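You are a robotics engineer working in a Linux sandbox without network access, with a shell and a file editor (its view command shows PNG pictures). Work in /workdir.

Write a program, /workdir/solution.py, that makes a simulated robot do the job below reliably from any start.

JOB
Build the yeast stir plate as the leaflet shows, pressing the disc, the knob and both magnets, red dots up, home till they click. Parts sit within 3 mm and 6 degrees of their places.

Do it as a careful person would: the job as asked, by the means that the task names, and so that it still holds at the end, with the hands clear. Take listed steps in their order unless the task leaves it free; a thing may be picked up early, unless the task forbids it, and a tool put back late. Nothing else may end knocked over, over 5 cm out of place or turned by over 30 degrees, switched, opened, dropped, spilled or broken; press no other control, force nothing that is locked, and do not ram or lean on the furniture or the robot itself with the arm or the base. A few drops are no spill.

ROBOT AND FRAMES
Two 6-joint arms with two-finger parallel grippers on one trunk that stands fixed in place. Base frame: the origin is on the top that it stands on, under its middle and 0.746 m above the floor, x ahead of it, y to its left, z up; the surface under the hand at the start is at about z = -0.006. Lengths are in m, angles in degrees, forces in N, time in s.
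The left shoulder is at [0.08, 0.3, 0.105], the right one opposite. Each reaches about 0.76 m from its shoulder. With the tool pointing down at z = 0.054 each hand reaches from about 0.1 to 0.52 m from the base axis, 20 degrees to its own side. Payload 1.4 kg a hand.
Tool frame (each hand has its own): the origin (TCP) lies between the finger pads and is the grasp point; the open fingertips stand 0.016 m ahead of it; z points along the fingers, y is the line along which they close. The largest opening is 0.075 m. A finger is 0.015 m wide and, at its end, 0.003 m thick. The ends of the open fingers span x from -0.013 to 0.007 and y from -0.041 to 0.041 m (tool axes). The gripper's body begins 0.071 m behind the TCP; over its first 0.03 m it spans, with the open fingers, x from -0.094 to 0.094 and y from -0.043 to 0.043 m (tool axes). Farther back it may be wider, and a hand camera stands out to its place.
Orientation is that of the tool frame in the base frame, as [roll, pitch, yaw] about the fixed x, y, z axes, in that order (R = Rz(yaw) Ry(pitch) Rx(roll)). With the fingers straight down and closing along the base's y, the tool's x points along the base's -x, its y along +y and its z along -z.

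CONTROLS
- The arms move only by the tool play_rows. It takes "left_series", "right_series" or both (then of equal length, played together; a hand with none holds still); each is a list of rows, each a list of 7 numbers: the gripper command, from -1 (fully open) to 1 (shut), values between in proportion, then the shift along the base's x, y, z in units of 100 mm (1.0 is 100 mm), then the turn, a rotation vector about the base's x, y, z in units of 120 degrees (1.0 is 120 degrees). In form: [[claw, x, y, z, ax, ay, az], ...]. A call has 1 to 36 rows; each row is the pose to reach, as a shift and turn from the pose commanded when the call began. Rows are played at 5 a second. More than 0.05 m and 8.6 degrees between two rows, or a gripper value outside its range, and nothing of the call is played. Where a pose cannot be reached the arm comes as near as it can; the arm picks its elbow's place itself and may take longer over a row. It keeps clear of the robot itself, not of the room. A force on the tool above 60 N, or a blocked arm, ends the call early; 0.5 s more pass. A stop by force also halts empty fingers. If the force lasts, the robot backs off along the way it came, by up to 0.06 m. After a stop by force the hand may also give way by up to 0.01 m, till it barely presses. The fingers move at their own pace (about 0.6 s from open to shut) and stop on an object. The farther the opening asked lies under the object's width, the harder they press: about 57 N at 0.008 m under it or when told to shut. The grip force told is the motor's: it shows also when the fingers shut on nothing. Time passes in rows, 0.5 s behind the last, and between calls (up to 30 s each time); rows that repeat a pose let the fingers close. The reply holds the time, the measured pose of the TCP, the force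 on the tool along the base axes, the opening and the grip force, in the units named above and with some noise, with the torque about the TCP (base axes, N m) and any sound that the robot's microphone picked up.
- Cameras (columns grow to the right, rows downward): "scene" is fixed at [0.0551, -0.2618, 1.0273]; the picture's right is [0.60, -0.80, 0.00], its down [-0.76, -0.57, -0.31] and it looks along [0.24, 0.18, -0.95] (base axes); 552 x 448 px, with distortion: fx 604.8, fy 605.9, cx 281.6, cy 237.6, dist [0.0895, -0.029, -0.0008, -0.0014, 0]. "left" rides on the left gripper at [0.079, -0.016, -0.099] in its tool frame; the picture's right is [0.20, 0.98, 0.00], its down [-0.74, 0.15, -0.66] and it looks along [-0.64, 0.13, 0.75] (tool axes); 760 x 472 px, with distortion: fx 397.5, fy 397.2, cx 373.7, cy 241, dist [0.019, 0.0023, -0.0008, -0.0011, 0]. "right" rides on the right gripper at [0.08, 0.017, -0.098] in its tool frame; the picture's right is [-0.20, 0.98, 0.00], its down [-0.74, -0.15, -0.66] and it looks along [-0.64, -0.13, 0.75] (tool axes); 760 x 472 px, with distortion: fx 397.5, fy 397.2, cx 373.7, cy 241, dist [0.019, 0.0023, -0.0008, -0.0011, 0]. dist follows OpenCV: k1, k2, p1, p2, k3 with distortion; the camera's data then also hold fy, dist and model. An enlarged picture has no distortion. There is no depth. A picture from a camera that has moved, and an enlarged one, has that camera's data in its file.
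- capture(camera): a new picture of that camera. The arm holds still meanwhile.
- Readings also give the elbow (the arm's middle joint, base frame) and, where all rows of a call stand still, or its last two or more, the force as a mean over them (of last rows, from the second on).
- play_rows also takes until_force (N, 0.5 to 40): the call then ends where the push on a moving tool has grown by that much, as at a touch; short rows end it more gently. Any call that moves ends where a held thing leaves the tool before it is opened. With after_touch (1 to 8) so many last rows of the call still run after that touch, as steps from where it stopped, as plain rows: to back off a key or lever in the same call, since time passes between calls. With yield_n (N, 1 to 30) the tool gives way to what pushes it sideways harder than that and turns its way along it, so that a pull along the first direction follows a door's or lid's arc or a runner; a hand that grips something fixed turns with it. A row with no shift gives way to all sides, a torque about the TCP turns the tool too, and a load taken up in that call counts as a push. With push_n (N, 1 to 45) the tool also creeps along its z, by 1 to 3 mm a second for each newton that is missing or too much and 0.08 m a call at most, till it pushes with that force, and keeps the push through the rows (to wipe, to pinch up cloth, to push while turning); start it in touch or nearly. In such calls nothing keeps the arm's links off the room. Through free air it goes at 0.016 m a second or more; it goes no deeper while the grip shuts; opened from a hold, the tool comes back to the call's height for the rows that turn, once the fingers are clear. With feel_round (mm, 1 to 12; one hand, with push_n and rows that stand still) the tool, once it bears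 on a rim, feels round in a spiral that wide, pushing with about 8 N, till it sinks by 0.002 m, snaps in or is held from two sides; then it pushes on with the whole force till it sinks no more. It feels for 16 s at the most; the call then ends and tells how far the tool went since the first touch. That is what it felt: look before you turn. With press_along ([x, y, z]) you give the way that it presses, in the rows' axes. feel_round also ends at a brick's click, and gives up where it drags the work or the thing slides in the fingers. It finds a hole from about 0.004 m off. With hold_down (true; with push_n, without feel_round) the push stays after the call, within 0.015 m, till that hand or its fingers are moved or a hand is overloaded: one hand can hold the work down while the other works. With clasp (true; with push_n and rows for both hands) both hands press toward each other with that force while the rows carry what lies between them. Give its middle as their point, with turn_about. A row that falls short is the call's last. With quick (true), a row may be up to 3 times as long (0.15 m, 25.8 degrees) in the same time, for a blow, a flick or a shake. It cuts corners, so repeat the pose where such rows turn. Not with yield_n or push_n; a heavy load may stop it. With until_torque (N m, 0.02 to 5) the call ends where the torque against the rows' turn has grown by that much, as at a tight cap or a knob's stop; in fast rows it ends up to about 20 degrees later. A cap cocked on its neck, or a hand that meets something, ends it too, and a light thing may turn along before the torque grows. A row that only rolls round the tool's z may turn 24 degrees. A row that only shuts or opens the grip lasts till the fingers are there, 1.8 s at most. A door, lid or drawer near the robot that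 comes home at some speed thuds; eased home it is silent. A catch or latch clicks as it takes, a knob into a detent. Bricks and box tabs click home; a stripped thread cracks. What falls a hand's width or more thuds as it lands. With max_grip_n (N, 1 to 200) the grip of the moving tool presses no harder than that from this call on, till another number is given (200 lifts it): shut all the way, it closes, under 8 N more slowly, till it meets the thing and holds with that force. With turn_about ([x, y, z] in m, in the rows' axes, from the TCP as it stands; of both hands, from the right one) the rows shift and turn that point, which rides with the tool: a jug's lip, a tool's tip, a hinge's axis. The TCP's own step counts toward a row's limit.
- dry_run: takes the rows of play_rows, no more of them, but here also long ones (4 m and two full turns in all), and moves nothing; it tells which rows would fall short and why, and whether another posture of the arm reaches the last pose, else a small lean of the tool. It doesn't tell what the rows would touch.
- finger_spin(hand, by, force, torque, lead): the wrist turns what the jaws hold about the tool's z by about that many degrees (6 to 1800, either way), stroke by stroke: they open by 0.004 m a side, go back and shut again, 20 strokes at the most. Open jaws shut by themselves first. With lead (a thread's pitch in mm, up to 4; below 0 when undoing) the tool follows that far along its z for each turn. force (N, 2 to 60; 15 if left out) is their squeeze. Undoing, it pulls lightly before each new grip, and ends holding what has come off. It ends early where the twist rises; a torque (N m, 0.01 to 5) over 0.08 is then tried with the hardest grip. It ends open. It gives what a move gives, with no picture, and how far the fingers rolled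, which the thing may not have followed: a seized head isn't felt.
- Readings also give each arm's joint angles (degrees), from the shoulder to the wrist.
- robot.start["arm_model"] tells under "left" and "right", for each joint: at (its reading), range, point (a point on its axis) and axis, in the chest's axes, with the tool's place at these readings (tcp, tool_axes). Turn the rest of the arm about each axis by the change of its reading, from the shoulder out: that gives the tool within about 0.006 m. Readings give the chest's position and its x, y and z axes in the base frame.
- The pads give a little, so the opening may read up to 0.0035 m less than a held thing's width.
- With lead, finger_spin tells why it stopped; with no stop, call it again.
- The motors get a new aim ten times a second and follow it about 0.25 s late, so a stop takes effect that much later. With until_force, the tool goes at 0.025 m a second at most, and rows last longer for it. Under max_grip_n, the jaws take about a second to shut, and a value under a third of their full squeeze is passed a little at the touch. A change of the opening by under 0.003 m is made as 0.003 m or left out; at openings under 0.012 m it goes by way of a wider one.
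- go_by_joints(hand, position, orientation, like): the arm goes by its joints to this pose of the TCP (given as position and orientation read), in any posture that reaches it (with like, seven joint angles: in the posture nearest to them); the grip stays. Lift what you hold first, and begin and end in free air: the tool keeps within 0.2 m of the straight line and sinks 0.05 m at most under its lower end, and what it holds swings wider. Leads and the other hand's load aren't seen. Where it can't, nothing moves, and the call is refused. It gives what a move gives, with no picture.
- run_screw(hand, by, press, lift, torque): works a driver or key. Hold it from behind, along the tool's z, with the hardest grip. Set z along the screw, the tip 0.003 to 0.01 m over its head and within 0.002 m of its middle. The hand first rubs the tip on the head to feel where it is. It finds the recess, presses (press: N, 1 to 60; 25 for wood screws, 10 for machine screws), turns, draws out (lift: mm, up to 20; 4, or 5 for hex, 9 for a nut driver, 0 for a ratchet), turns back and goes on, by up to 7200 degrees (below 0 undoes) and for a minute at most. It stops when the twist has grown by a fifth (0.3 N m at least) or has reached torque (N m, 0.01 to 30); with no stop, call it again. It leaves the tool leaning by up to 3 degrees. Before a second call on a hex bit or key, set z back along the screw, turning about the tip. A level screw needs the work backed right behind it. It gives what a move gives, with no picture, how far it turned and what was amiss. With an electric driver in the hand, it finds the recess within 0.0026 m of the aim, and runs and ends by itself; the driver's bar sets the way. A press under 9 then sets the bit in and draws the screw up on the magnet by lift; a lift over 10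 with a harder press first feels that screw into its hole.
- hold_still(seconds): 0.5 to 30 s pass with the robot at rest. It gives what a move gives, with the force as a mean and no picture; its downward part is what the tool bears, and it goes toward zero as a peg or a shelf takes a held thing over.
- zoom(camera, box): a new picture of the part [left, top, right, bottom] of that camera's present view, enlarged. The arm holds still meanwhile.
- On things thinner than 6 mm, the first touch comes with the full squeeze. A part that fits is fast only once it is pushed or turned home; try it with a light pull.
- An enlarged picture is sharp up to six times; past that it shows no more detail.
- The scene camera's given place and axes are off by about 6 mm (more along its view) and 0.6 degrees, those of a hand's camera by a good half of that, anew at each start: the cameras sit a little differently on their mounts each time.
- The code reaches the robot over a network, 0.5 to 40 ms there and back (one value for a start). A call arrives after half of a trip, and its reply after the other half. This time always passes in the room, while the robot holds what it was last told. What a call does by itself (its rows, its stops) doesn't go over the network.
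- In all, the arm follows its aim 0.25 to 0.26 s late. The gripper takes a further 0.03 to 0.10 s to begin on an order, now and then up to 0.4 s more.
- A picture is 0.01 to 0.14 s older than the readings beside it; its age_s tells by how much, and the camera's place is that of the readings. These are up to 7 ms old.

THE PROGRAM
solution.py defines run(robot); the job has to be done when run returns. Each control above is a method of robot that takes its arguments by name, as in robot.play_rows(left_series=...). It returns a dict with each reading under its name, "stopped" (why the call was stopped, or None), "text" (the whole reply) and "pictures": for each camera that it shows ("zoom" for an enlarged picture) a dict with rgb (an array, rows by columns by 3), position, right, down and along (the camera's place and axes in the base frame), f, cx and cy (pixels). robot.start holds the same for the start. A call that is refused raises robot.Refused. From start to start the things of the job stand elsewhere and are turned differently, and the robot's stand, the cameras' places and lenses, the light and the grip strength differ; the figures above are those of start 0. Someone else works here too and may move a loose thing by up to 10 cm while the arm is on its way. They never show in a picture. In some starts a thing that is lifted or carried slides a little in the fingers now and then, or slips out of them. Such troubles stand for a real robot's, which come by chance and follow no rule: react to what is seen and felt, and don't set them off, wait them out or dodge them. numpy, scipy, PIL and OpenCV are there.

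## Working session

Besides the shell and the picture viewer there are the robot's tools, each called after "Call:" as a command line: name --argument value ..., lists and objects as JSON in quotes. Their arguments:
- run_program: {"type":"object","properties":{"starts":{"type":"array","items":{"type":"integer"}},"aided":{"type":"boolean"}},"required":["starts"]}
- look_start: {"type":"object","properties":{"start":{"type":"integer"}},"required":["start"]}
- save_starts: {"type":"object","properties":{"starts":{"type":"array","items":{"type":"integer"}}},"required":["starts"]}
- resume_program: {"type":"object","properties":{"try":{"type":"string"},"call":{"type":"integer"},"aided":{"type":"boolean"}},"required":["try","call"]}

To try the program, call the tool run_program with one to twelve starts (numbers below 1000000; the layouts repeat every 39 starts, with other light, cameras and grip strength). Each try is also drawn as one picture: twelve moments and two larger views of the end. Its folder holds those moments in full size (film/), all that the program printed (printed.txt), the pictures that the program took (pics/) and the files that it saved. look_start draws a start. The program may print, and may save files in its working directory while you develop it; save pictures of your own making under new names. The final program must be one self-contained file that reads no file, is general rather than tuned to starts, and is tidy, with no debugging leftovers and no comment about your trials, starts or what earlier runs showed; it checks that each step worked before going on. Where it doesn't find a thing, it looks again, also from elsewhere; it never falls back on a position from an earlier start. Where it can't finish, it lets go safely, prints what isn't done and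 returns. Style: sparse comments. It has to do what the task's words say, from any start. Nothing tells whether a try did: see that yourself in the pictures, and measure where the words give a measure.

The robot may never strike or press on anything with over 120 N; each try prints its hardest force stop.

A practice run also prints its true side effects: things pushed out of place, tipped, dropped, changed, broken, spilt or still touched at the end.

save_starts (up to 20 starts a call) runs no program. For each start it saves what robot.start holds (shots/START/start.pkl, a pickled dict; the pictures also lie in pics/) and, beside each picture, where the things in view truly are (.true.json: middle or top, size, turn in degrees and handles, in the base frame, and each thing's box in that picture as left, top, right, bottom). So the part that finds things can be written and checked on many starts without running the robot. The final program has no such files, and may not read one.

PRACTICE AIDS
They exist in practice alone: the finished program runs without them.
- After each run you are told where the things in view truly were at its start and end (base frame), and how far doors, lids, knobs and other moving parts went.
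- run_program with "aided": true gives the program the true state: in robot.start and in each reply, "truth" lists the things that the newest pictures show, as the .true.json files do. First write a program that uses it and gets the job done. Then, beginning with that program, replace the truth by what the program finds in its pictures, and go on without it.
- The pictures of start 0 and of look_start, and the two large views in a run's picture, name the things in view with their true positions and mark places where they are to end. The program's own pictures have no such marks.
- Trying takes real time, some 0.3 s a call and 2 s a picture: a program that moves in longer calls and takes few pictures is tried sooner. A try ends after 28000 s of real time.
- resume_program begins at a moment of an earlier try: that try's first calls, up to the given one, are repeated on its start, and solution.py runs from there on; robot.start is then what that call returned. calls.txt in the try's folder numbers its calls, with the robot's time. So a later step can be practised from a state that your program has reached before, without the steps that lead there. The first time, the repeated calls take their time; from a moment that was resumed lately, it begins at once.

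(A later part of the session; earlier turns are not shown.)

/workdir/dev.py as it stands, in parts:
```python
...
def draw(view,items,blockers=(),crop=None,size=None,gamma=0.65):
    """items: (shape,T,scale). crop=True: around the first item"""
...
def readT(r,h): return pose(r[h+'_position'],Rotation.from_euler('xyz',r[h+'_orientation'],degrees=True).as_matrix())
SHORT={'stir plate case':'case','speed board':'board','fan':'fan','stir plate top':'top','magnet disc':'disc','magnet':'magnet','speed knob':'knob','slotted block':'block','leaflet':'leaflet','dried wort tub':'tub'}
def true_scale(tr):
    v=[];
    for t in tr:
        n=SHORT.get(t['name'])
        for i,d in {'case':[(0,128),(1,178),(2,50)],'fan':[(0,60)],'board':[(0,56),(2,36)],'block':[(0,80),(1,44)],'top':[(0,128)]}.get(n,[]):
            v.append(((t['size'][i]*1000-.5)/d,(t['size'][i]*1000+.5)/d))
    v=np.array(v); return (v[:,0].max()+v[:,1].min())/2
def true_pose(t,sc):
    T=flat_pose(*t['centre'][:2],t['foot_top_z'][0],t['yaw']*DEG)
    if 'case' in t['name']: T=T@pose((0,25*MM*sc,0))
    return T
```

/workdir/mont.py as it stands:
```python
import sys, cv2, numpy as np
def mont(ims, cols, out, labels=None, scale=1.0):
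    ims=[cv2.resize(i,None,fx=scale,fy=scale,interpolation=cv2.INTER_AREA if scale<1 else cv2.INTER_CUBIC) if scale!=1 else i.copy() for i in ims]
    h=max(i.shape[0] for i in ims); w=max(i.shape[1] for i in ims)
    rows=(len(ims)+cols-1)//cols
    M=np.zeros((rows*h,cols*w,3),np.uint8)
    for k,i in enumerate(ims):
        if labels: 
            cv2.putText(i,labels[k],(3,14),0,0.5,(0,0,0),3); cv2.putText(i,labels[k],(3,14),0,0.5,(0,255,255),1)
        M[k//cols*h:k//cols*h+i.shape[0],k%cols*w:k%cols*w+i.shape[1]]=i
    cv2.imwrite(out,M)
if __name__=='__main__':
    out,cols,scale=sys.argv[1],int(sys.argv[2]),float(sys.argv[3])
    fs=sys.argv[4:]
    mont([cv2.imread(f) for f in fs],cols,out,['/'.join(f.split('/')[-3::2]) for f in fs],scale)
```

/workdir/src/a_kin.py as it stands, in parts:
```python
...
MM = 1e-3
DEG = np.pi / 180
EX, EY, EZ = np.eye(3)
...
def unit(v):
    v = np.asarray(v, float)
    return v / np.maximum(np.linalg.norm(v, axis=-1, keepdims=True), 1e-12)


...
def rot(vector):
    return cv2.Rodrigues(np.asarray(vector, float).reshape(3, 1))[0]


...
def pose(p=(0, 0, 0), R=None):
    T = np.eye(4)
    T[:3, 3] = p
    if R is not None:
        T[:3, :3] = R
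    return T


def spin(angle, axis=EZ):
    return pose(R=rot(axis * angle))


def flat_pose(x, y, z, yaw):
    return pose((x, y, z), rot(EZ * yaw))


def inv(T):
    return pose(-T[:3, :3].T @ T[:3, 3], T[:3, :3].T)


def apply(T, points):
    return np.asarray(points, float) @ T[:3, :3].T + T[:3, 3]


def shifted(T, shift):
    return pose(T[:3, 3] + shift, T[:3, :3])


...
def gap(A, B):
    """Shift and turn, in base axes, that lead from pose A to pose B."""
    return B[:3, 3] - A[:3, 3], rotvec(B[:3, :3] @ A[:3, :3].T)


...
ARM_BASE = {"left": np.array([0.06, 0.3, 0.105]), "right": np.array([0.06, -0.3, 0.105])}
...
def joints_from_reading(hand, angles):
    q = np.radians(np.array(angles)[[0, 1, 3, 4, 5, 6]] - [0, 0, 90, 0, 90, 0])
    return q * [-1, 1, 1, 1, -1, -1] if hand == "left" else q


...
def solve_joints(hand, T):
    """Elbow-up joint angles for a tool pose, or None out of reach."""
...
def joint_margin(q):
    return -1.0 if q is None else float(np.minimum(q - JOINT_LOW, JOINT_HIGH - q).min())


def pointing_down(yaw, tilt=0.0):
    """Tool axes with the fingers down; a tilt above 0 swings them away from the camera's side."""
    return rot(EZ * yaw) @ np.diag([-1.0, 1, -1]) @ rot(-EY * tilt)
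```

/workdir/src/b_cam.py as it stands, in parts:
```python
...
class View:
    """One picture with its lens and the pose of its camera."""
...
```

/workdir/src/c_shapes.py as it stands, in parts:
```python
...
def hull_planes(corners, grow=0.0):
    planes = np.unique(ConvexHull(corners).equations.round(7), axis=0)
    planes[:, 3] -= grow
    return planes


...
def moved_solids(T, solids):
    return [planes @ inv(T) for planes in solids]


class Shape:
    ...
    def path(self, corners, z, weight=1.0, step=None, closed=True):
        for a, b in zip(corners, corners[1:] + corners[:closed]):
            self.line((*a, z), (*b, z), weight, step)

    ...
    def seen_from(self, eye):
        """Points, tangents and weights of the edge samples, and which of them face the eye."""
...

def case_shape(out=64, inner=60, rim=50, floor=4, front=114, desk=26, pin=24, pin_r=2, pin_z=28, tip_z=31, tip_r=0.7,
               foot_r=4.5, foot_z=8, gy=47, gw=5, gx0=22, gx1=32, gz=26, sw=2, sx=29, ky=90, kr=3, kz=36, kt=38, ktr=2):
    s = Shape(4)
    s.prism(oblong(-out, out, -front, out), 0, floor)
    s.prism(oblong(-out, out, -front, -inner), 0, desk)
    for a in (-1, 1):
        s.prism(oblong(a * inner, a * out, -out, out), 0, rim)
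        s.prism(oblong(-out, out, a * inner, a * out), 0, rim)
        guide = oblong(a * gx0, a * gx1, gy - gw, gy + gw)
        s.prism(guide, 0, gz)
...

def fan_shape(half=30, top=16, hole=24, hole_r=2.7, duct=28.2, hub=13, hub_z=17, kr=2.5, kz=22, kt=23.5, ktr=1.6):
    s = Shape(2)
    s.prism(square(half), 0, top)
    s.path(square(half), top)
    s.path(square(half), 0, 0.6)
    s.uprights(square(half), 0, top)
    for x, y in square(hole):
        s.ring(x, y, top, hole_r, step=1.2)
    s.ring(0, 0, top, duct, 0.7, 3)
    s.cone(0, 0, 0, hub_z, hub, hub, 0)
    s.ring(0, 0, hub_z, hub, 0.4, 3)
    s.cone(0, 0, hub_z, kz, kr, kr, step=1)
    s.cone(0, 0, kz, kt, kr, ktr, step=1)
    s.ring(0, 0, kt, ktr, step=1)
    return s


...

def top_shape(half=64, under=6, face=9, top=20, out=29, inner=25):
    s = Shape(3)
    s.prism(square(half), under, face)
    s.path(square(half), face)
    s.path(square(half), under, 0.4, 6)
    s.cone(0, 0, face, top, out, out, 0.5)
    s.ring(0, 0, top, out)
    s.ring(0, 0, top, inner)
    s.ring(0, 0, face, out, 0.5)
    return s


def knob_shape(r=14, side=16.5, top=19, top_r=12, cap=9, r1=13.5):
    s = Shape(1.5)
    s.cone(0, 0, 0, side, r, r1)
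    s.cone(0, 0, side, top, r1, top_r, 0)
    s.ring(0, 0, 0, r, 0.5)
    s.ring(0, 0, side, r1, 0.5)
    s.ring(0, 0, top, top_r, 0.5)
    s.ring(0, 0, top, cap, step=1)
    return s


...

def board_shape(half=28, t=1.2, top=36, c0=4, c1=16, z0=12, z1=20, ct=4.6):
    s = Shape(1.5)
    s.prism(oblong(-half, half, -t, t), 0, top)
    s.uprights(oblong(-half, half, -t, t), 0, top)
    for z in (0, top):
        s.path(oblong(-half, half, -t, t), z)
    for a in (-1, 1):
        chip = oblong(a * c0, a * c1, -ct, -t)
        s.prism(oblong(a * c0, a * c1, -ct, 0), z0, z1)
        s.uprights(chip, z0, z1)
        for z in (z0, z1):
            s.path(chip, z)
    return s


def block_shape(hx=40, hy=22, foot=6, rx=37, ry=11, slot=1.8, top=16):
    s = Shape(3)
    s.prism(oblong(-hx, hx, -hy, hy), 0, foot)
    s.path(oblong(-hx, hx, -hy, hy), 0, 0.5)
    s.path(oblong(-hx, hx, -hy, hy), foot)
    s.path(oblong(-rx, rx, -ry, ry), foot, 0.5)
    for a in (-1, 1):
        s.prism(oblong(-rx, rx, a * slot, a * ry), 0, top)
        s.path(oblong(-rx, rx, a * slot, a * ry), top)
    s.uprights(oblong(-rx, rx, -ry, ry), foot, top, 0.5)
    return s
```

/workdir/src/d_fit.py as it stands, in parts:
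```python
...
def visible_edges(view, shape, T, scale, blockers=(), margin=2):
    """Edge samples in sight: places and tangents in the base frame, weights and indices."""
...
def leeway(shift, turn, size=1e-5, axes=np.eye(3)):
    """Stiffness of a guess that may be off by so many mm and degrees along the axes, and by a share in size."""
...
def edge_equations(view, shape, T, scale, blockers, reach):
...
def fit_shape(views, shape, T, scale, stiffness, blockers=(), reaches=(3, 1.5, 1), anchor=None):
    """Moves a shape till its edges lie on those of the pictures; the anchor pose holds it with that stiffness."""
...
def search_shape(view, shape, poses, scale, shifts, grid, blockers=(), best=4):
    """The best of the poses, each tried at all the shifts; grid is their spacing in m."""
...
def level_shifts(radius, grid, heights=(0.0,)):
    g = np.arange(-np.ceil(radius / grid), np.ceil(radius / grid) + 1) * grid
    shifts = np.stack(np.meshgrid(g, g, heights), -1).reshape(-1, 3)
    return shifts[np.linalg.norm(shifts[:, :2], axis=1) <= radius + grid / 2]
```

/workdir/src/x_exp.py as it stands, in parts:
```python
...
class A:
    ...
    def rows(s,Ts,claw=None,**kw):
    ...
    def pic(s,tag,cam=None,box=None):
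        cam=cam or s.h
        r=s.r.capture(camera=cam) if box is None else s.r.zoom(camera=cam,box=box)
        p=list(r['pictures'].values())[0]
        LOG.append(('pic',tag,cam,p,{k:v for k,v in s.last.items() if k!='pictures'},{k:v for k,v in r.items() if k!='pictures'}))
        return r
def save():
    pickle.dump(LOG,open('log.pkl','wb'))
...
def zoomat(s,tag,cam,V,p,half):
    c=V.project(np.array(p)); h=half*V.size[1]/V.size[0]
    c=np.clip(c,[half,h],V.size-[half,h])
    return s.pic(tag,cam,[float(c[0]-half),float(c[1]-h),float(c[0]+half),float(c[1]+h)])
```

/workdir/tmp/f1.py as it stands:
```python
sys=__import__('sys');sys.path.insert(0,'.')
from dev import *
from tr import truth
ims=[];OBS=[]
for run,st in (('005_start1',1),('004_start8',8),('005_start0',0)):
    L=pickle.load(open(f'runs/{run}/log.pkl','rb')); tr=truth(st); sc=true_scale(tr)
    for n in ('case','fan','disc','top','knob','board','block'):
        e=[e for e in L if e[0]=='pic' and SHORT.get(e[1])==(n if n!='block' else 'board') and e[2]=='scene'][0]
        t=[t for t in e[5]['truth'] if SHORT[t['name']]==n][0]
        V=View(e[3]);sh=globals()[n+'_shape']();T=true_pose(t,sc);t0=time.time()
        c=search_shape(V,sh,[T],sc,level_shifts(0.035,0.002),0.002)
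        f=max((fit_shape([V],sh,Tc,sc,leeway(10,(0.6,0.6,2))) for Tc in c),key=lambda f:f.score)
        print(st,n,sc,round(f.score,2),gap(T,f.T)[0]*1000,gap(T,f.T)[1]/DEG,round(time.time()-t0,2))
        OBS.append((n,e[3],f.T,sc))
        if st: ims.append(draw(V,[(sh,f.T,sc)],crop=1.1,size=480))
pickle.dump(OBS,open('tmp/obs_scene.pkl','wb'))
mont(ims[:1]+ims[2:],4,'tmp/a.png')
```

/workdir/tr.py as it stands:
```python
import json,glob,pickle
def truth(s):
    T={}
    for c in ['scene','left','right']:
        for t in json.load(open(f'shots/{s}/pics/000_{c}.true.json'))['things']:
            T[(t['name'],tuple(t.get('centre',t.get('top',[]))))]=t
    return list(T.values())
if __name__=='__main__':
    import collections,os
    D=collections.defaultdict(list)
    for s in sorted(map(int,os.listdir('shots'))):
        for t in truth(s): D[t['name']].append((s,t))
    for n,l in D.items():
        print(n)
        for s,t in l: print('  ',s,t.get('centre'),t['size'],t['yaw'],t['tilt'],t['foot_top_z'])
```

View /workdir/tmp/a.png

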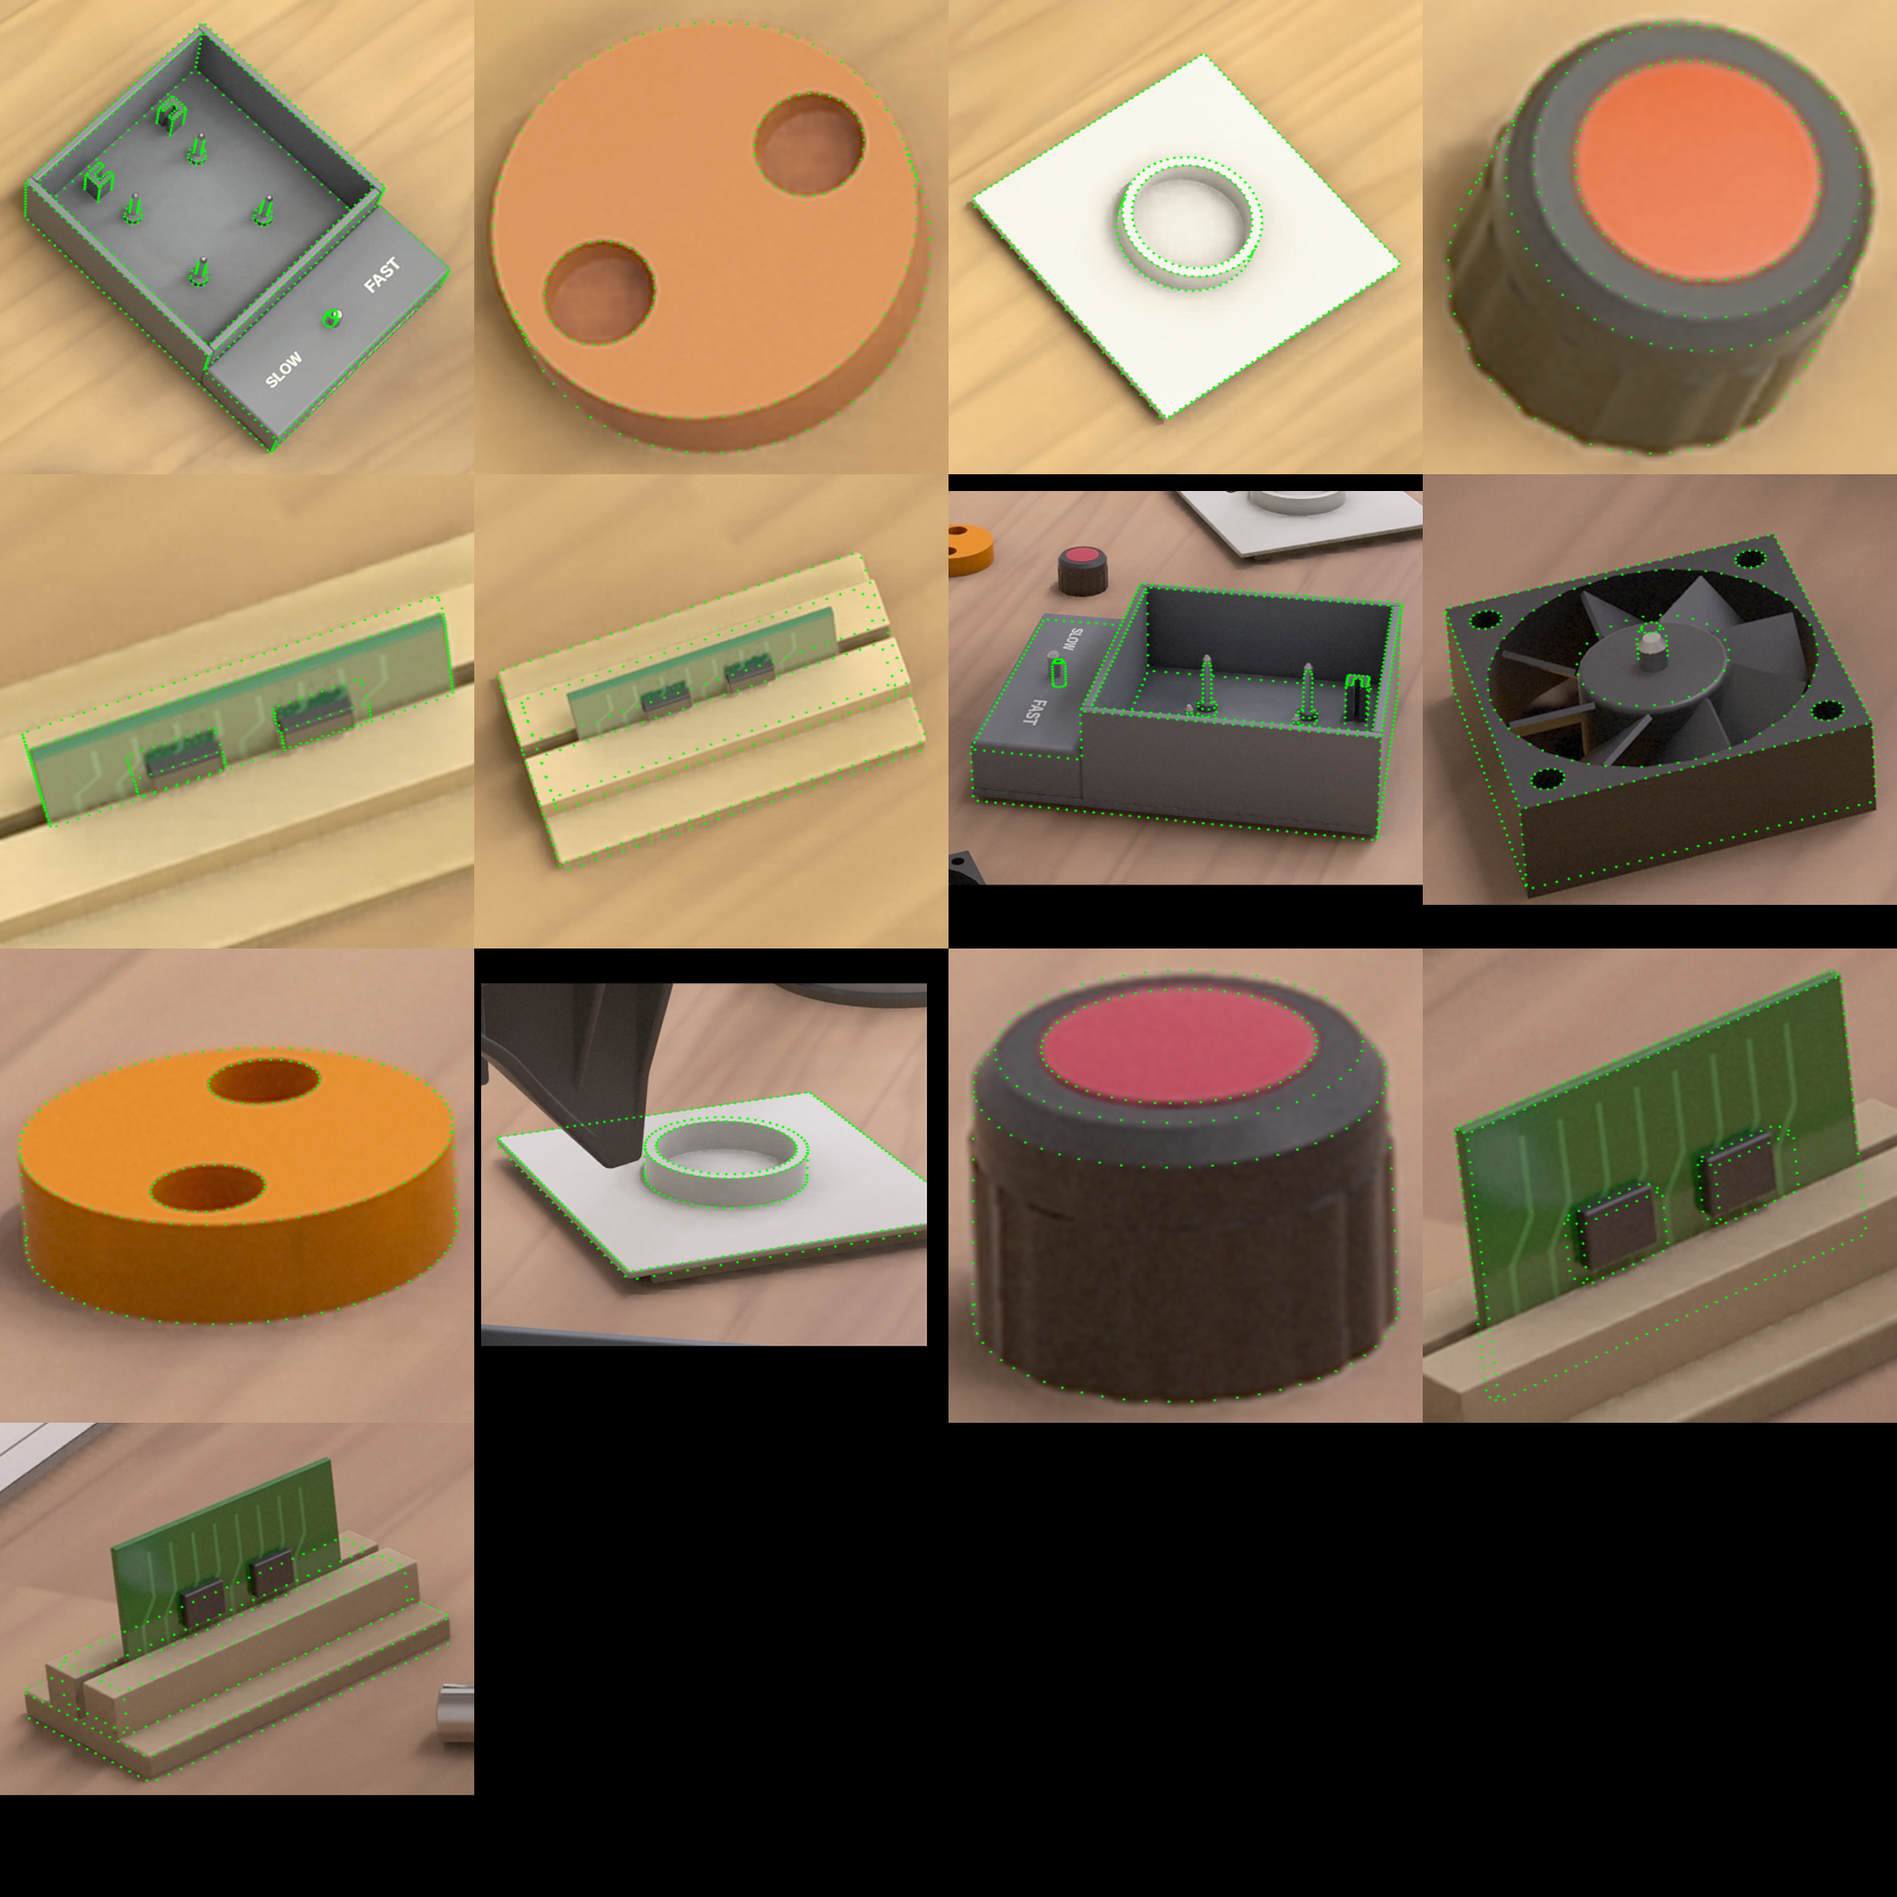

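```bash
cd /workdir; sed -i 's/desk=26, pin=24/desk=29, pin=24/; s/ky=90, kr=3, kz=36, kt=38/ky=90, kr=3, kz=39, kt=41/; s/def fan_shape(half=30, top=16/def fan_shape(half=30, top=17/; s/under=6, face=9/under=7, face=10/; s/top_r=12, cap=9/top_r=11, cap=9/; s/t=1.2, top=36, c0=4, c1=16, z0=12, z1=20, ct=4.6/t=1, top=36, c0=4.5, c1=15, z0=12, z1=20, ct=4.2/; s/foot=6, rx=37, ry=11, slot=1.8/foot=5, rx=40, ry=9.5, slot=1.4/' src/c_shapes.py
cat > tmp/f2.py <<'E'
sys=__import__('sys');sys.path.insert(0,'.')
from dev import *
from tr import truth
OBS=[]
def fingers(T,w):
    out=[]
    for a in(-1,1):
        out.append(hull_planes(np.array([(x,a*(w/2*1000+y),z) for x,y,z in[(8,-1,17),(-6,-1,17),(8,4,17),(-6,4,17),(8,-1,-70),(-88,-1,-70),(8,30,-70),(-88,30,-70),(8,30,-40),(-88,30,-40),(-88,-1,-40)]])*MM,3*MM))
    out.append(hull_planes(np.array([(x,y,z) for x in(-90,9) for y in (-50,50) for z in(-42,-90)])*MM,2*MM))
    return moved_solids(T,out)
for run,st in (('005_start1',1),('005_start0',0)):
    L=pickle.load(open(f'runs/{run}/log.pkl','rb')); tr=truth(st); sc=true_scale(tr)
    for e in L:
        if e[0]!='pic' or e[2]=='scene': continue
        n=SHORT[e[1]]
        if n=='magnet' or (n not in('case','top') and 'dist' in e[3]): continue
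        for n in ([n] if n!='board' else ['board','block']):
            t=[t for t in e[5]['truth'] if SHORT[t['name']]==n][0]
            V=View(e[3]);sh=globals()[n+'_shape']();T=true_pose(t,sc);t0=time.time()
            B=fingers(readT(e[4],e[2]),0.075)
            c=search_shape(V,sh,[T@spin(a*DEG) for a in(-3,0,3)],sc,level_shifts(0.02,0.002,(-0.008,-0.004,0,0.004,0.008)),0.002,B,best=6)
            f=max((fit_shape([V],sh,Tc,sc,leeway(10,4),B,reaches=(5,4,2.5,1.5,1)) for Tc in c),key=lambda f:f.score)
            Tt=readT(e[4],e[2]); Ttrue=T@inv(f.T)@Tt
            print(st,n,e[2][0],round(f.score,2),gap(T,f.T)[0]*1000,'tool err',gap(Tt,Ttrue)[0]*1000,gap(Tt,Ttrue)[1]/DEG,np.degrees(joints_from_reading(e[2],e[4][e[2]+'_joint angles'])).round()) if n in('case','top','fan') else None
            OBS.append((n,e[3],f.T,sc,B))
pickle.dump(OBS,open('tmp/obs_hand.pkl','wb'))
E
python3 tmp/f1.py >/dev/null; python3 tmp/f2.py
cat > tmp/f3.py <<'E'
sys=__import__('sys');sys.path.insert(0,'.')
from dev import *
import inspect
OBS=[list(o)+[[]] for o in pickle.load(open('tmp/obs_scene.pkl','rb'))]+[list(o) for o in pickle.load(open('tmp/obs_hand.pkl','rb'))]
FIX={'case':['out'],'fan':['half'],'disc':['r'],'top':['half','top'],'knob':['top'],'board':['half','top'],'block':['hx']}
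def bundle(n,obs,fix,reaches=(3,2.5,2,1.5,1.2,1,0.8,0.7,0.6,0.6)):
    fn=globals()[n+'_shape']; par={k:float(v.default) for k,v in inspect.signature(fn).parameters.items()}
    keys=[k for k in par if k not in fix]
    for reach in reaches:
        sh=fn(**par); alt=[]
        for k in keys:
            for eps in (1e-3,-1e-3):
                a=fn(**{**par,k:par[k]+eps})
                if len(a.samples)==len(sh.samples): break
            a.solids=[]
            alt.append((a,eps) if len(a.samples)==len(sh.samples) else (sh,1))
        H=np.eye(len(keys))*1.0;g=np.zeros(len(keys));scs=[]
        for o in obs:
            if not isinstance(o[1],View): o[1]=View(o[1])
            _,V,T,sc,B=o
            f=fit_shape([V],sh,T,sc,leeway(10,3),B,reaches=(reach,)); o[2]=T=f.T; scs.append(f.score)
            J,off,st,w,noise,rp=edge_equations(V,sh,T,sc,B,reach)
            idx=visible_edges(V,sh,T,sc,B)[3]; eye=apply(inv(T),V.T[:3,3])/sc
            p0=sh.seen_from(eye)[0][idx]
            Jp=np.stack([(((a.seen_from(eye)[0][idx]-p0)/eps*sc)@T[:3,:3].T*J[:,:3]).sum(1) for a,eps in alt],1)
            sig=np.maximum(0.35*rp,noise); b=st*np.exp(-.5*(off/sig[:,None])**2); tot=b.sum(1); aim=(b*off).sum(1)/(tot+1e-9); tr=w*tot/(tot+.25)/sig**2
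            A=np.c_[J[:,:6],Jp]; HH=A.T@(A*tr[:,None]); gg=A.T@(tr*aim)
            K=np.linalg.inv(HH[:6,:6]+leeway(10,3)[:6,:6])
            H+=HH[6:,6:]-HH[6:,:6]@K@HH[:6,6:]; g+=gg[6:]-HH[6:,:6]@K@gg[:6]
        d=np.linalg.solve(H,g)
        for k,x in zip(keys,d): par[k]+=x
    print(n,', '.join(f'{k}={v:.2f}' for k,v in par.items()),np.array(scs))
    return fn(**par)
if __name__=='__main__':
  ims=[]
  for n in sys.argv[1:]:
    obs=[o for o in OBS if o[0]==n]
    sh=bundle(n,obs,FIX[n])
    ims+=[draw(o[1],[(sh,o[2],o[3])],o[4],crop=1.05,size=500) for o in (obs[4],)]
  mont(ims,4,'tmp/a.png')
E
python3 tmp/f3.py case fan disc top knob board block
```

```text
1 case r 0.69 [-3.52 -5.73 -1.41] tool err [-0.9   0.7   1.93] [ 2.14 -1.86  0.21] [32.  2. 14. 75. -0. 98.]
1 case r 0.62 [-8.77 -6.74  1.27] tool err [ 3.82  2.74 -1.63] [ 1.65 -2.06  0.2 ] [ 21.  11.   6.  82. -13.  57.]
1 case r 0.63 [ -2.24 -12.37  -3.45] tool err [-0.09  7.63  2.63] [ 2.06 -1.04  0.17] [42. -8. 24. 67.  7. 44.]
1 case r 0.67 [ -4.33 -15.64   2.16] tool err [ 0.44 10.18 -3.38] [ 2.32 -1.66  0.04] [36. 13.  2. 85. -0.  2.]
1 case r 0.68 [ -1.82 -14.07  -8.08] tool err [-1.22  8.93  4.55] [ 2.03 -1.61  0.6 ] [ 37. -27.  40.  57.   1.   4.]
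1 case r 0.72 [ -0.26 -16.4   -1.93] tool err [-3.59 11.79 -0.6 ] [ 1.86 -1.76  0.37] [ 36.  -2.  17.  75.   0. -32.]
1 case r 0.77 [  6.48 -17.15   5.84] tool err [-8.69 11.71 -6.52] [ 2.41 -0.96 -0.17] [ 51.  10.   8.  84.  16. -50.]
1 case r 0.69 [  4.79 -14.37  -1.87] tool err [-8.21  9.2   0.22] [ 2.2  -1.62  0.51] [  34.   -4.   19.   75.    0. -100.]
1 case r 0.65 [ -3.61 -14.18  -1.24] tool err [-0.22  9.63 -0.94] [ 1.96 -1.68  0.08] [36. -0. 16. 75. -0.  3.]
1 fan r 0.89 [ 0.2  -8.8   3.85] tool err [-1.02  6.43 -3.39] [ 1.77 -0.65 -0.21] [63. 15. 10. 66. -0. 85.]
1 fan r 0.88 [  6.1  -15.44   5.26] tool err [-6.37 12.77 -5.26] [ 1.98 -0.21 -0.14] [69. 19.  4. 67. -0.  1.]
1 fan r 0.92 [ 13.64 -10.84   4.58] tool err [-14.     8.1   -4.67] [ 2.03 -0.25 -0.28] [ 73.  12.  13.  65.   0. -85.]
1 top r 0.9 [-4.77  7.74 -0.12] tool err [ 0.26 -8.06  1.33] [ 0.08 -2.29 -0.31] [-20.  32. -22.  80.   0.  89.]
1 top r 0.91 [-11.39   2.57   0.2 ] tool err [ 4.29 -2.3  -1.88] [-0.02 -3.65 -0.5 ] [-17.  29. -18.  79.   0.   2.]
1 top r 0.9 [-7.01 -5.7  -0.67] tool err [-1.04  2.66 -1.68] [ 1.59 -3.96 -0.32] [-18.  25. -12.  77.   0. -89.]
0 case r 0.66 [-6.1   2.52 -6.69] tool err [ 0.33 -3.08  5.96] [ 0.6  -3.12 -2.36] [27.  2. 13. 75. -0. 99.]
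0 case r 0.67 [-10.44   5.03  -2.16] tool err [ 5.03 -2.74  1.33] [-0.68 -2.38 -2.13] [ 16.  11.   5.  82. -12.  58.]
0 case r 0.62 [ -7.7   -3.49 -10.3 ] tool err [2.49 3.99 7.26] [ 1.21 -2.66 -2.51] [37. -8. 23. 68.  7. 43.]
0 case r 0.68 [-12.17  -6.68  -3.52] tool err [4.56 7.06 1.19] [ 0.46 -3.19 -2.03] [30. 13.  2. 86. -0.  3.]
0 case r 0.63 [ -6.36  -3.56 -12.7 ] tool err [2.28 4.52 9.8 ] [ 1.15 -1.5  -2.11] [ 32. -27.  39.  58.   1.   4.]
0 case r 0.66 [-8.68 -7.43 -7.94] tool err [0.18 9.92 5.24] [-0.18 -3.1  -2.3 ] [ 31.  -2.  17.  75.   0. -32.]
0 case r 0.76 [ -4.76 -14.37  -3.02] tool err [-3.22 14.26  0.92] [ 0.62 -3.34 -2.17] [ 46.  10.   8.  85.  16. -50.]
0 case r 0.66 [-3.98 -7.67 -7.88] tool err [-4.64  7.97  7.36] [ 0.02 -3.01 -2.05] [ 29.  -4.  18.  75.   0. -99.]
0 case r 0.65 [-11.05  -4.3   -6.91] tool err [4.06 4.98 3.87] [ 0.74 -2.79 -2.32] [31. -0. 15. 75. -0.  2.]
0 fan r 0.89 [-4.76 -2.34 -1.41] tool err [1.12 1.2  1.45] [ 0.89 -2.89 -1.55] [45. 12. 13. 65. -0. 85.]
0 fan r 0.89 [ -4.36 -10.06  -1.02] tool err [0.37 9.3  0.38] [ 0.83 -2.83 -1.8 ] [51. 15.  8. 66. -0.  2.]
0 fan r 0.89 [  3.91 -10.84  -2.76] tool err [-8.14  9.34  2.77] [ 1.   -2.82 -1.76] [ 56.   9.  17.  64.  -0. -84.]
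0 top r 0.82 [-3.85  8.26 -6.58] tool err [-2.16 -7.14  7.09] [-0.75 -3.23 -1.69] [-4. 18. -3. 75.  0. 89.]
0 top r 0.79 [-10.26   6.02  -6.79] tool err [ 4.18 -4.28  4.95] [-0.29 -3.05 -1.94] [-2. 16. -0. 74.  0.  2.]
0 top r 0.78 [-7.36 -2.02 -7.35] tool err [0.   3.6  7.14] [-0.57 -2.9  -1.75] [ -4.  13.   4.  74.  -0. -89.]
case out=64.00, inner=60.34, rim=49.73, floor=6.25, front=113.95, desk=29.03, pin=24.08, pin_r=1.74, pin_z=27.31, tip_z=30.45, tip_r=-0.39, foot_r=4.92, foot_z=10.18, gy=47.20, gw=5.01, gx0=23.06, gx1=32.06, gz=26.11, sw=2.85, sx=29.12, ky=92.22, kr=2.81, kz=40.94, kt=42.10, ktr=1.86 [0.88 0.85 0.86 0.85 0.78 0.79 0.83 0.77 0.83 0.86 0.83 0.78 0.82 0.81 0.76 0.82 0.77 0.76 0.83 0.76 0.76]
fan half=30.00, top=17.99, hole=23.99, hole_r=2.66, duct=28.18, hub=12.77, hub_z=17.44, kr=2.49, kz=21.43, kt=23.57, ktr=1.48 [0.96 0.96 0.96 0.96 0.92 0.95 0.97 0.96 0.93]
disc r=24.00, top=11.97, hole=14.50, hole_r=6.24 [0.97 0.96 0.99 0.98 0.98 0.98 0.99 0.99 0.99]
top half=64.00, under=8.49, face=8.52, top=20.00, out=28.86, inner=24.73 [0.91 0.83 0.96 0.95 0.98 0.99 0.95 0.97 0.96]
knob r=13.76, side=16.60, top=19.00, top_r=11.87, cap=8.89, r1=13.40 [0.94 0.87 0.92 0.93 0.94 0.95 0.93 0.92 0.92]
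board half=28.00, t=0.81, top=36.00, c0=4.22, c1=13.97, z0=9.33, z1=19.16, ct=3.92 [0.86 0.77 0.78 0.82 0.8  0.83 0.83 0.75 0.79]
block hx=40.00, hy=22.23, foot=5.18, rx=40.01, ry=10.46, slot=0.00, top=14.78 [0.78 0.73 0.7  0.75 0.76 0.56 0.71 0.69 0.75]
```

View /workdir/tmp/a.png

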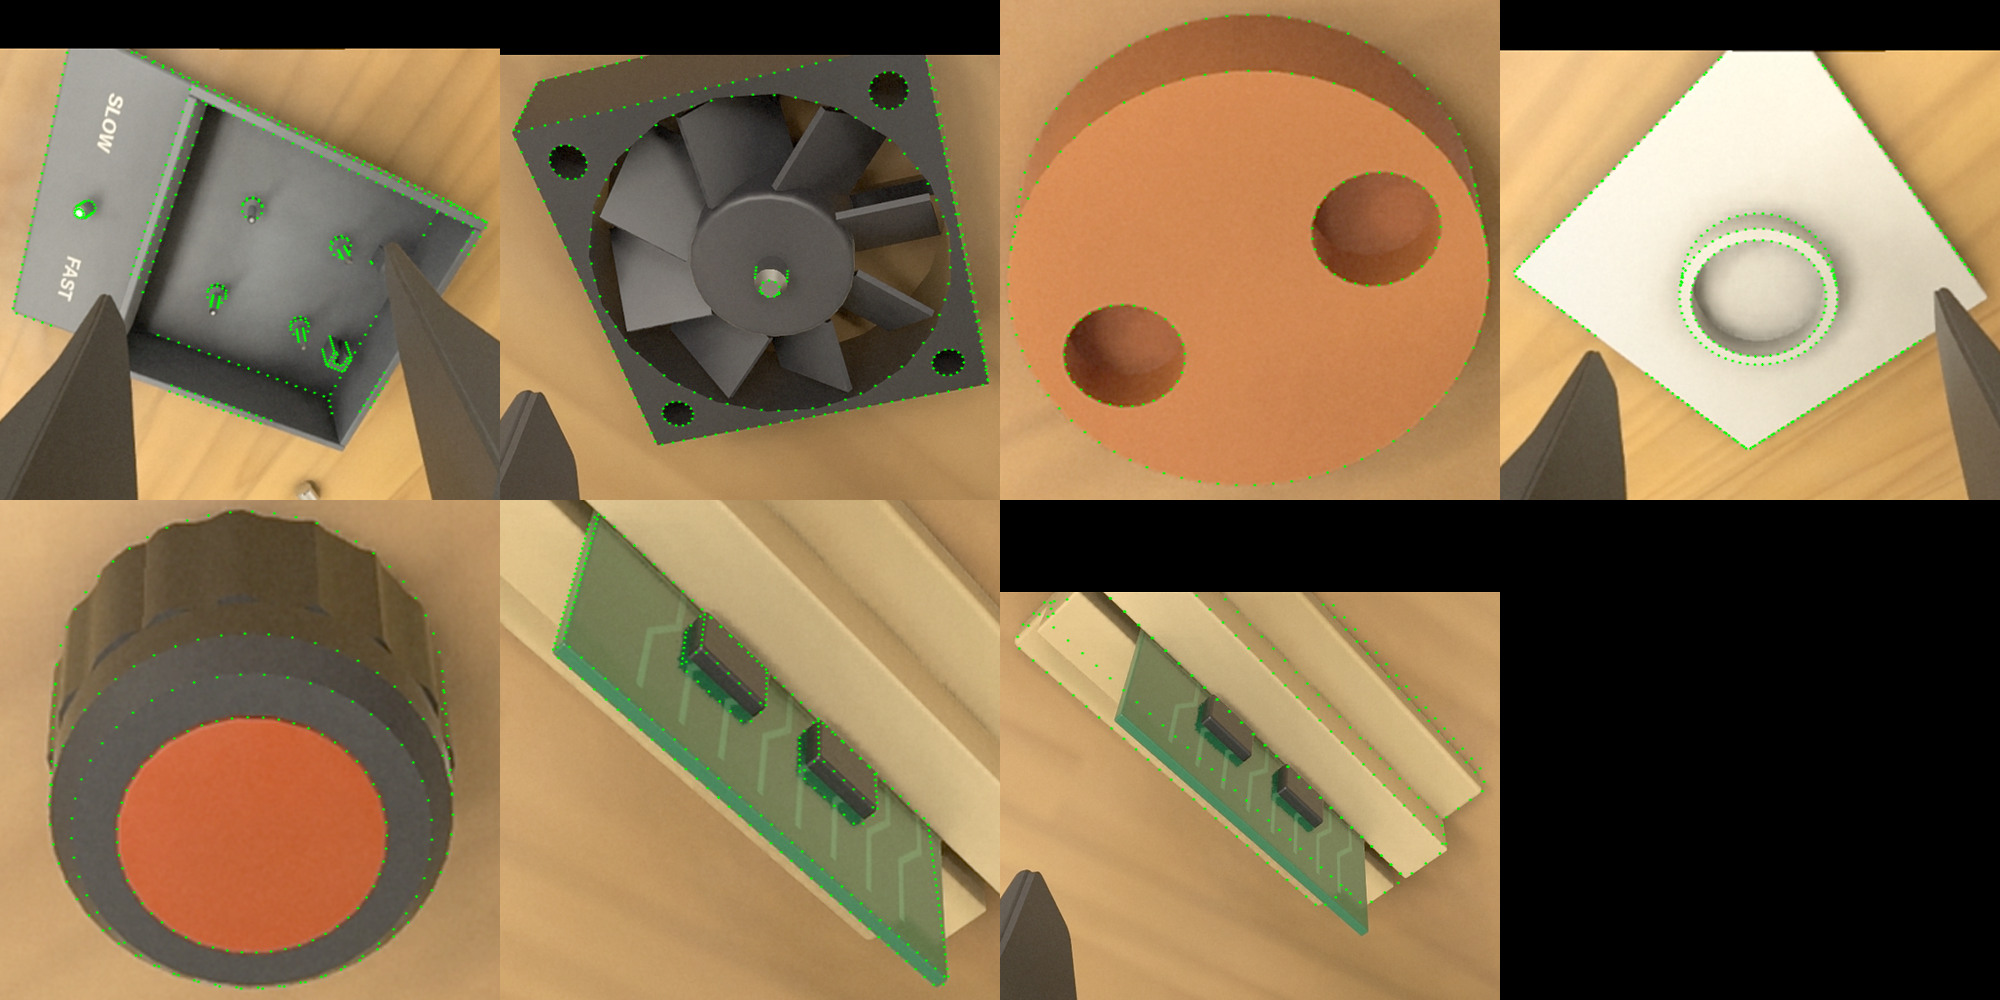

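```bash
cd /workdir; python3 - <<'E'
import re
s=open('src/c_shapes.py').read()
def setp(fn,**kw):
    global s
    m=re.search(r'def %s\((.*?)\):'%fn,s,re.S); t=m.group(1)
    for k,v in kw.items(): t=re.sub(r'\b%s=[-\d.]+'%k,f'{k}={v}',t)
    s=s[:m.start(1)]+t+s[m.end(1):]
setp('case_shape',inner=60.3,rim=49.8,floor=6.2,desk=29.2,pin_r=1.8,pin_z=28.5,tip_z=31.5,tip_r=0.7,foot_r=4.9,foot_z=10.1,gy=47.1,gx0=23,sw=2.5,ky=92,kr=2.9,kz=40.5,kt=42,ktr=1.9)
setp('fan_shape',top=18,hub=12.8,hub_z=17.5,kz=21.8,ktr=1.5)
setp('top_shape',under=6.5,face=8.8,out=28.9,inner=24.8)
setp('knob_shape',r=13.8,top_r=11,cap=8.9,r1=13.4)
setp('board_shape',t=0.8,c0=4.1,c1=14,z0=9.4,z1=19.2,ct=3.9)
setp('block_shape',ry=10.4,slot=1.3,top=16)
open('src/c_shapes.py','w').write(s)
E
cat >> src/x_exp.py <<'E'
def aim(S,p,yaw,tilt,d,lean=0):
    R=pointing_down(yaw*DEG,tilt*DEG)@rot(EX*lean*DEG)
    cam=np.array([0.08,0.017 if S.h=='right' else -0.017,-0.099]); ray=unit(np.array([0.012,0,0.016])-cam)
    return pose(np.array(p)-R@(cam+ray*d),R)
E
cat >> dev.py <<'E'
def fingers(T,w):
    out=[]
    for a in(-1,1):
        out.append(hull_planes(np.array([(x,a*(w/2*1000+y),z) for x,y,z in[(8,-1,17),(-6,-1,17),(8,4,17),(-6,4,17),(8,-1,-70),(-88,-1,-70),(8,30,-70),(-88,30,-70),(8,30,-40),(-88,30,-40),(-88,-1,-40)]])*MM,3*MM))
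    out.append(hull_planes(np.array([(x,y,z) for x in(-90,9) for y in (-50,50) for z in(-42,-90)])*MM,2*MM))
    return moved_solids(T,out)
E
cat > tmp/e4.py <<'E'
def run(robot):
    R=A(robot,'right');L=A(robot,'left')
    tr=robot.start['truth'];rng=np.random.default_rng(0)
    c=np.array(tr[0]['centre'])
    for H in (R,L):
        home=H.cmd
        b=np.degrees(np.arctan2(*(c-ARM_BASE[H.h])[1::-1]));n=0
        while n<22:
            T=aim(H,c+rng.normal(0,0.015,3),b+rng.uniform(-110,110),rng.uniform(-25,35),rng.uniform(0.18,0.27),rng.normal(0,10))
            T[2,3]=max(T[2,3],0.09)
            if joint_margin(solve_joints(H.h,T))<0.05: continue
            H.go(T,hold=2); r=H.pic('stir plate case'); n+=1
            if n%6==0:
                for d in ((2,0,0),(-4,0,0),(2,2,0),(0,-4,0),(0,2,3),(0,0,-6)):
                    H.rows([shifted(H.cmd,np.array(d)*MM)]*2); H.pic('stir plate case')
            if n%4==0:
                Tc=flat_pose(*c,tr[0]['yaw']*DEG)
                zoomat(H,'z',H.h,View(r['pictures'][H.h]),apply(Tc,(0,0.06,0)),130)
                zoomat(H,'z',H.h,View(r['pictures'][H.h]),apply(Tc,(0,-0.06,0.01)),160)
        H.go(home)
    save()
E
cat src/a_kin.py src/b_cam.py src/x_exp.py tmp/e4.py > solution.py
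```

```text
(no output)
```

Call:
run_program --starts '[2,7]' --aided true

```text
start 2: the program ran to its end; ended at 171 s after 182 calls; force stops 0; side effects: none; picture: runs/006_start2/film.png
truly, at the start (base frame, m): stir plate case middle [0.228, -0.035, 0.018], turned 138.0 degrees; speed board middle [0.409, 0.071, 0.017], turned -87.0 degrees; fan middle [0.427, -0.13, 0.005], turned 1.0 degrees; stir plate top middle [0.197, -0.263, 0.004], turned -174.0 degrees; magnet disc middle [0.183, 0.168, 0.0], turned 77.0 degrees; magnet middle [0.115, 0.2, 0.0], turned -170.0 degrees; magnet middle [0.312, 0.22, 0.0], turned -87.0 degrees; speed knob middle [0.399, -0.285, 0.003], turned 144.0 degrees; slotted block middle [0.409, 0.071, 0.002], turned -87.0 degrees; leaflet middle [0.64, 0.009, 0.122], turned -90.0 degrees
truly, at the end (base frame, m): stir plate case middle [0.228, -0.035, 0.018], turned 138.0 degrees; speed board middle [0.409, 0.071, 0.017], turned -87.0 degrees; fan middle [0.427, -0.13, 0.005], turned 1.0 degrees; stir plate top middle [0.197, -0.263, 0.004], turned -174.0 degrees; magnet disc middle [0.183, 0.168, 0.0], turned 77.0 degrees; magnet middle [0.115, 0.2, 0.0], turned -170.0 degrees; magnet middle [0.312, 0.22, 0.0], turned -87.0 degrees; speed knob middle [0.399, -0.285, 0.003], turned 144.0 degrees; slotted block middle [0.409, 0.071, 0.002], turned -87.0 degrees; leaflet middle [0.64, 0.009, 0.122], turned -90.0 degrees

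start 7: the program ran to its end; ended at 171 s after 182 calls; force stops 0; side effects: none; picture: runs/006_start7/film.png
truly, at the start (base frame, m): stir plate case middle [0.287, 0.04, 0.025], turned 87.0 degrees; speed board middle [0.287, 0.214, 0.024], turned -57.0 degrees; fan middle [0.384, 0.33, 0.011], turned 158.0 degrees; stir plate top middle [0.497, -0.321, 0.01], turned 10.0 degrees; magnet disc middle [0.235, 0.348, 0.006], turned -170.0 degrees; magnet middle [0.11, 0.054, 0.005], turned 74.0 degrees; magnet middle [0.348, 0.253, 0.005], turned 113.0 degrees; speed knob middle [0.391, -0.071, 0.009], turned 143.0 degrees; slotted block middle [0.287, 0.214, 0.008], turned -57.0 degrees; leaflet middle [0.628, 0.094, 0.131], turned -72.0 degrees
truly, at the end (base frame, m): stir plate case middle [0.287, 0.04, 0.025], turned 87.0 degrees; speed board middle [0.287, 0.214, 0.024], turned -57.0 degrees; fan middle [0.384, 0.33, 0.011], turned 158.0 degrees; stir plate top middle [0.497, -0.321, 0.01], turned 10.0 degrees; magnet disc middle [0.235, 0.348, 0.006], turned -170.0 degrees; magnet middle [0.11, 0.054, 0.005], turned 74.0 degrees; magnet middle [0.348, 0.253, 0.005], turned 113.0 degrees; speed knob middle [0.391, -0.071, 0.009], turned 143.0 degrees; slotted block middle [0.287, 0.214, 0.008], turned -57.0 degrees; leaflet middle [0.628, 0.094, 0.131], turned -72.0 degrees
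```

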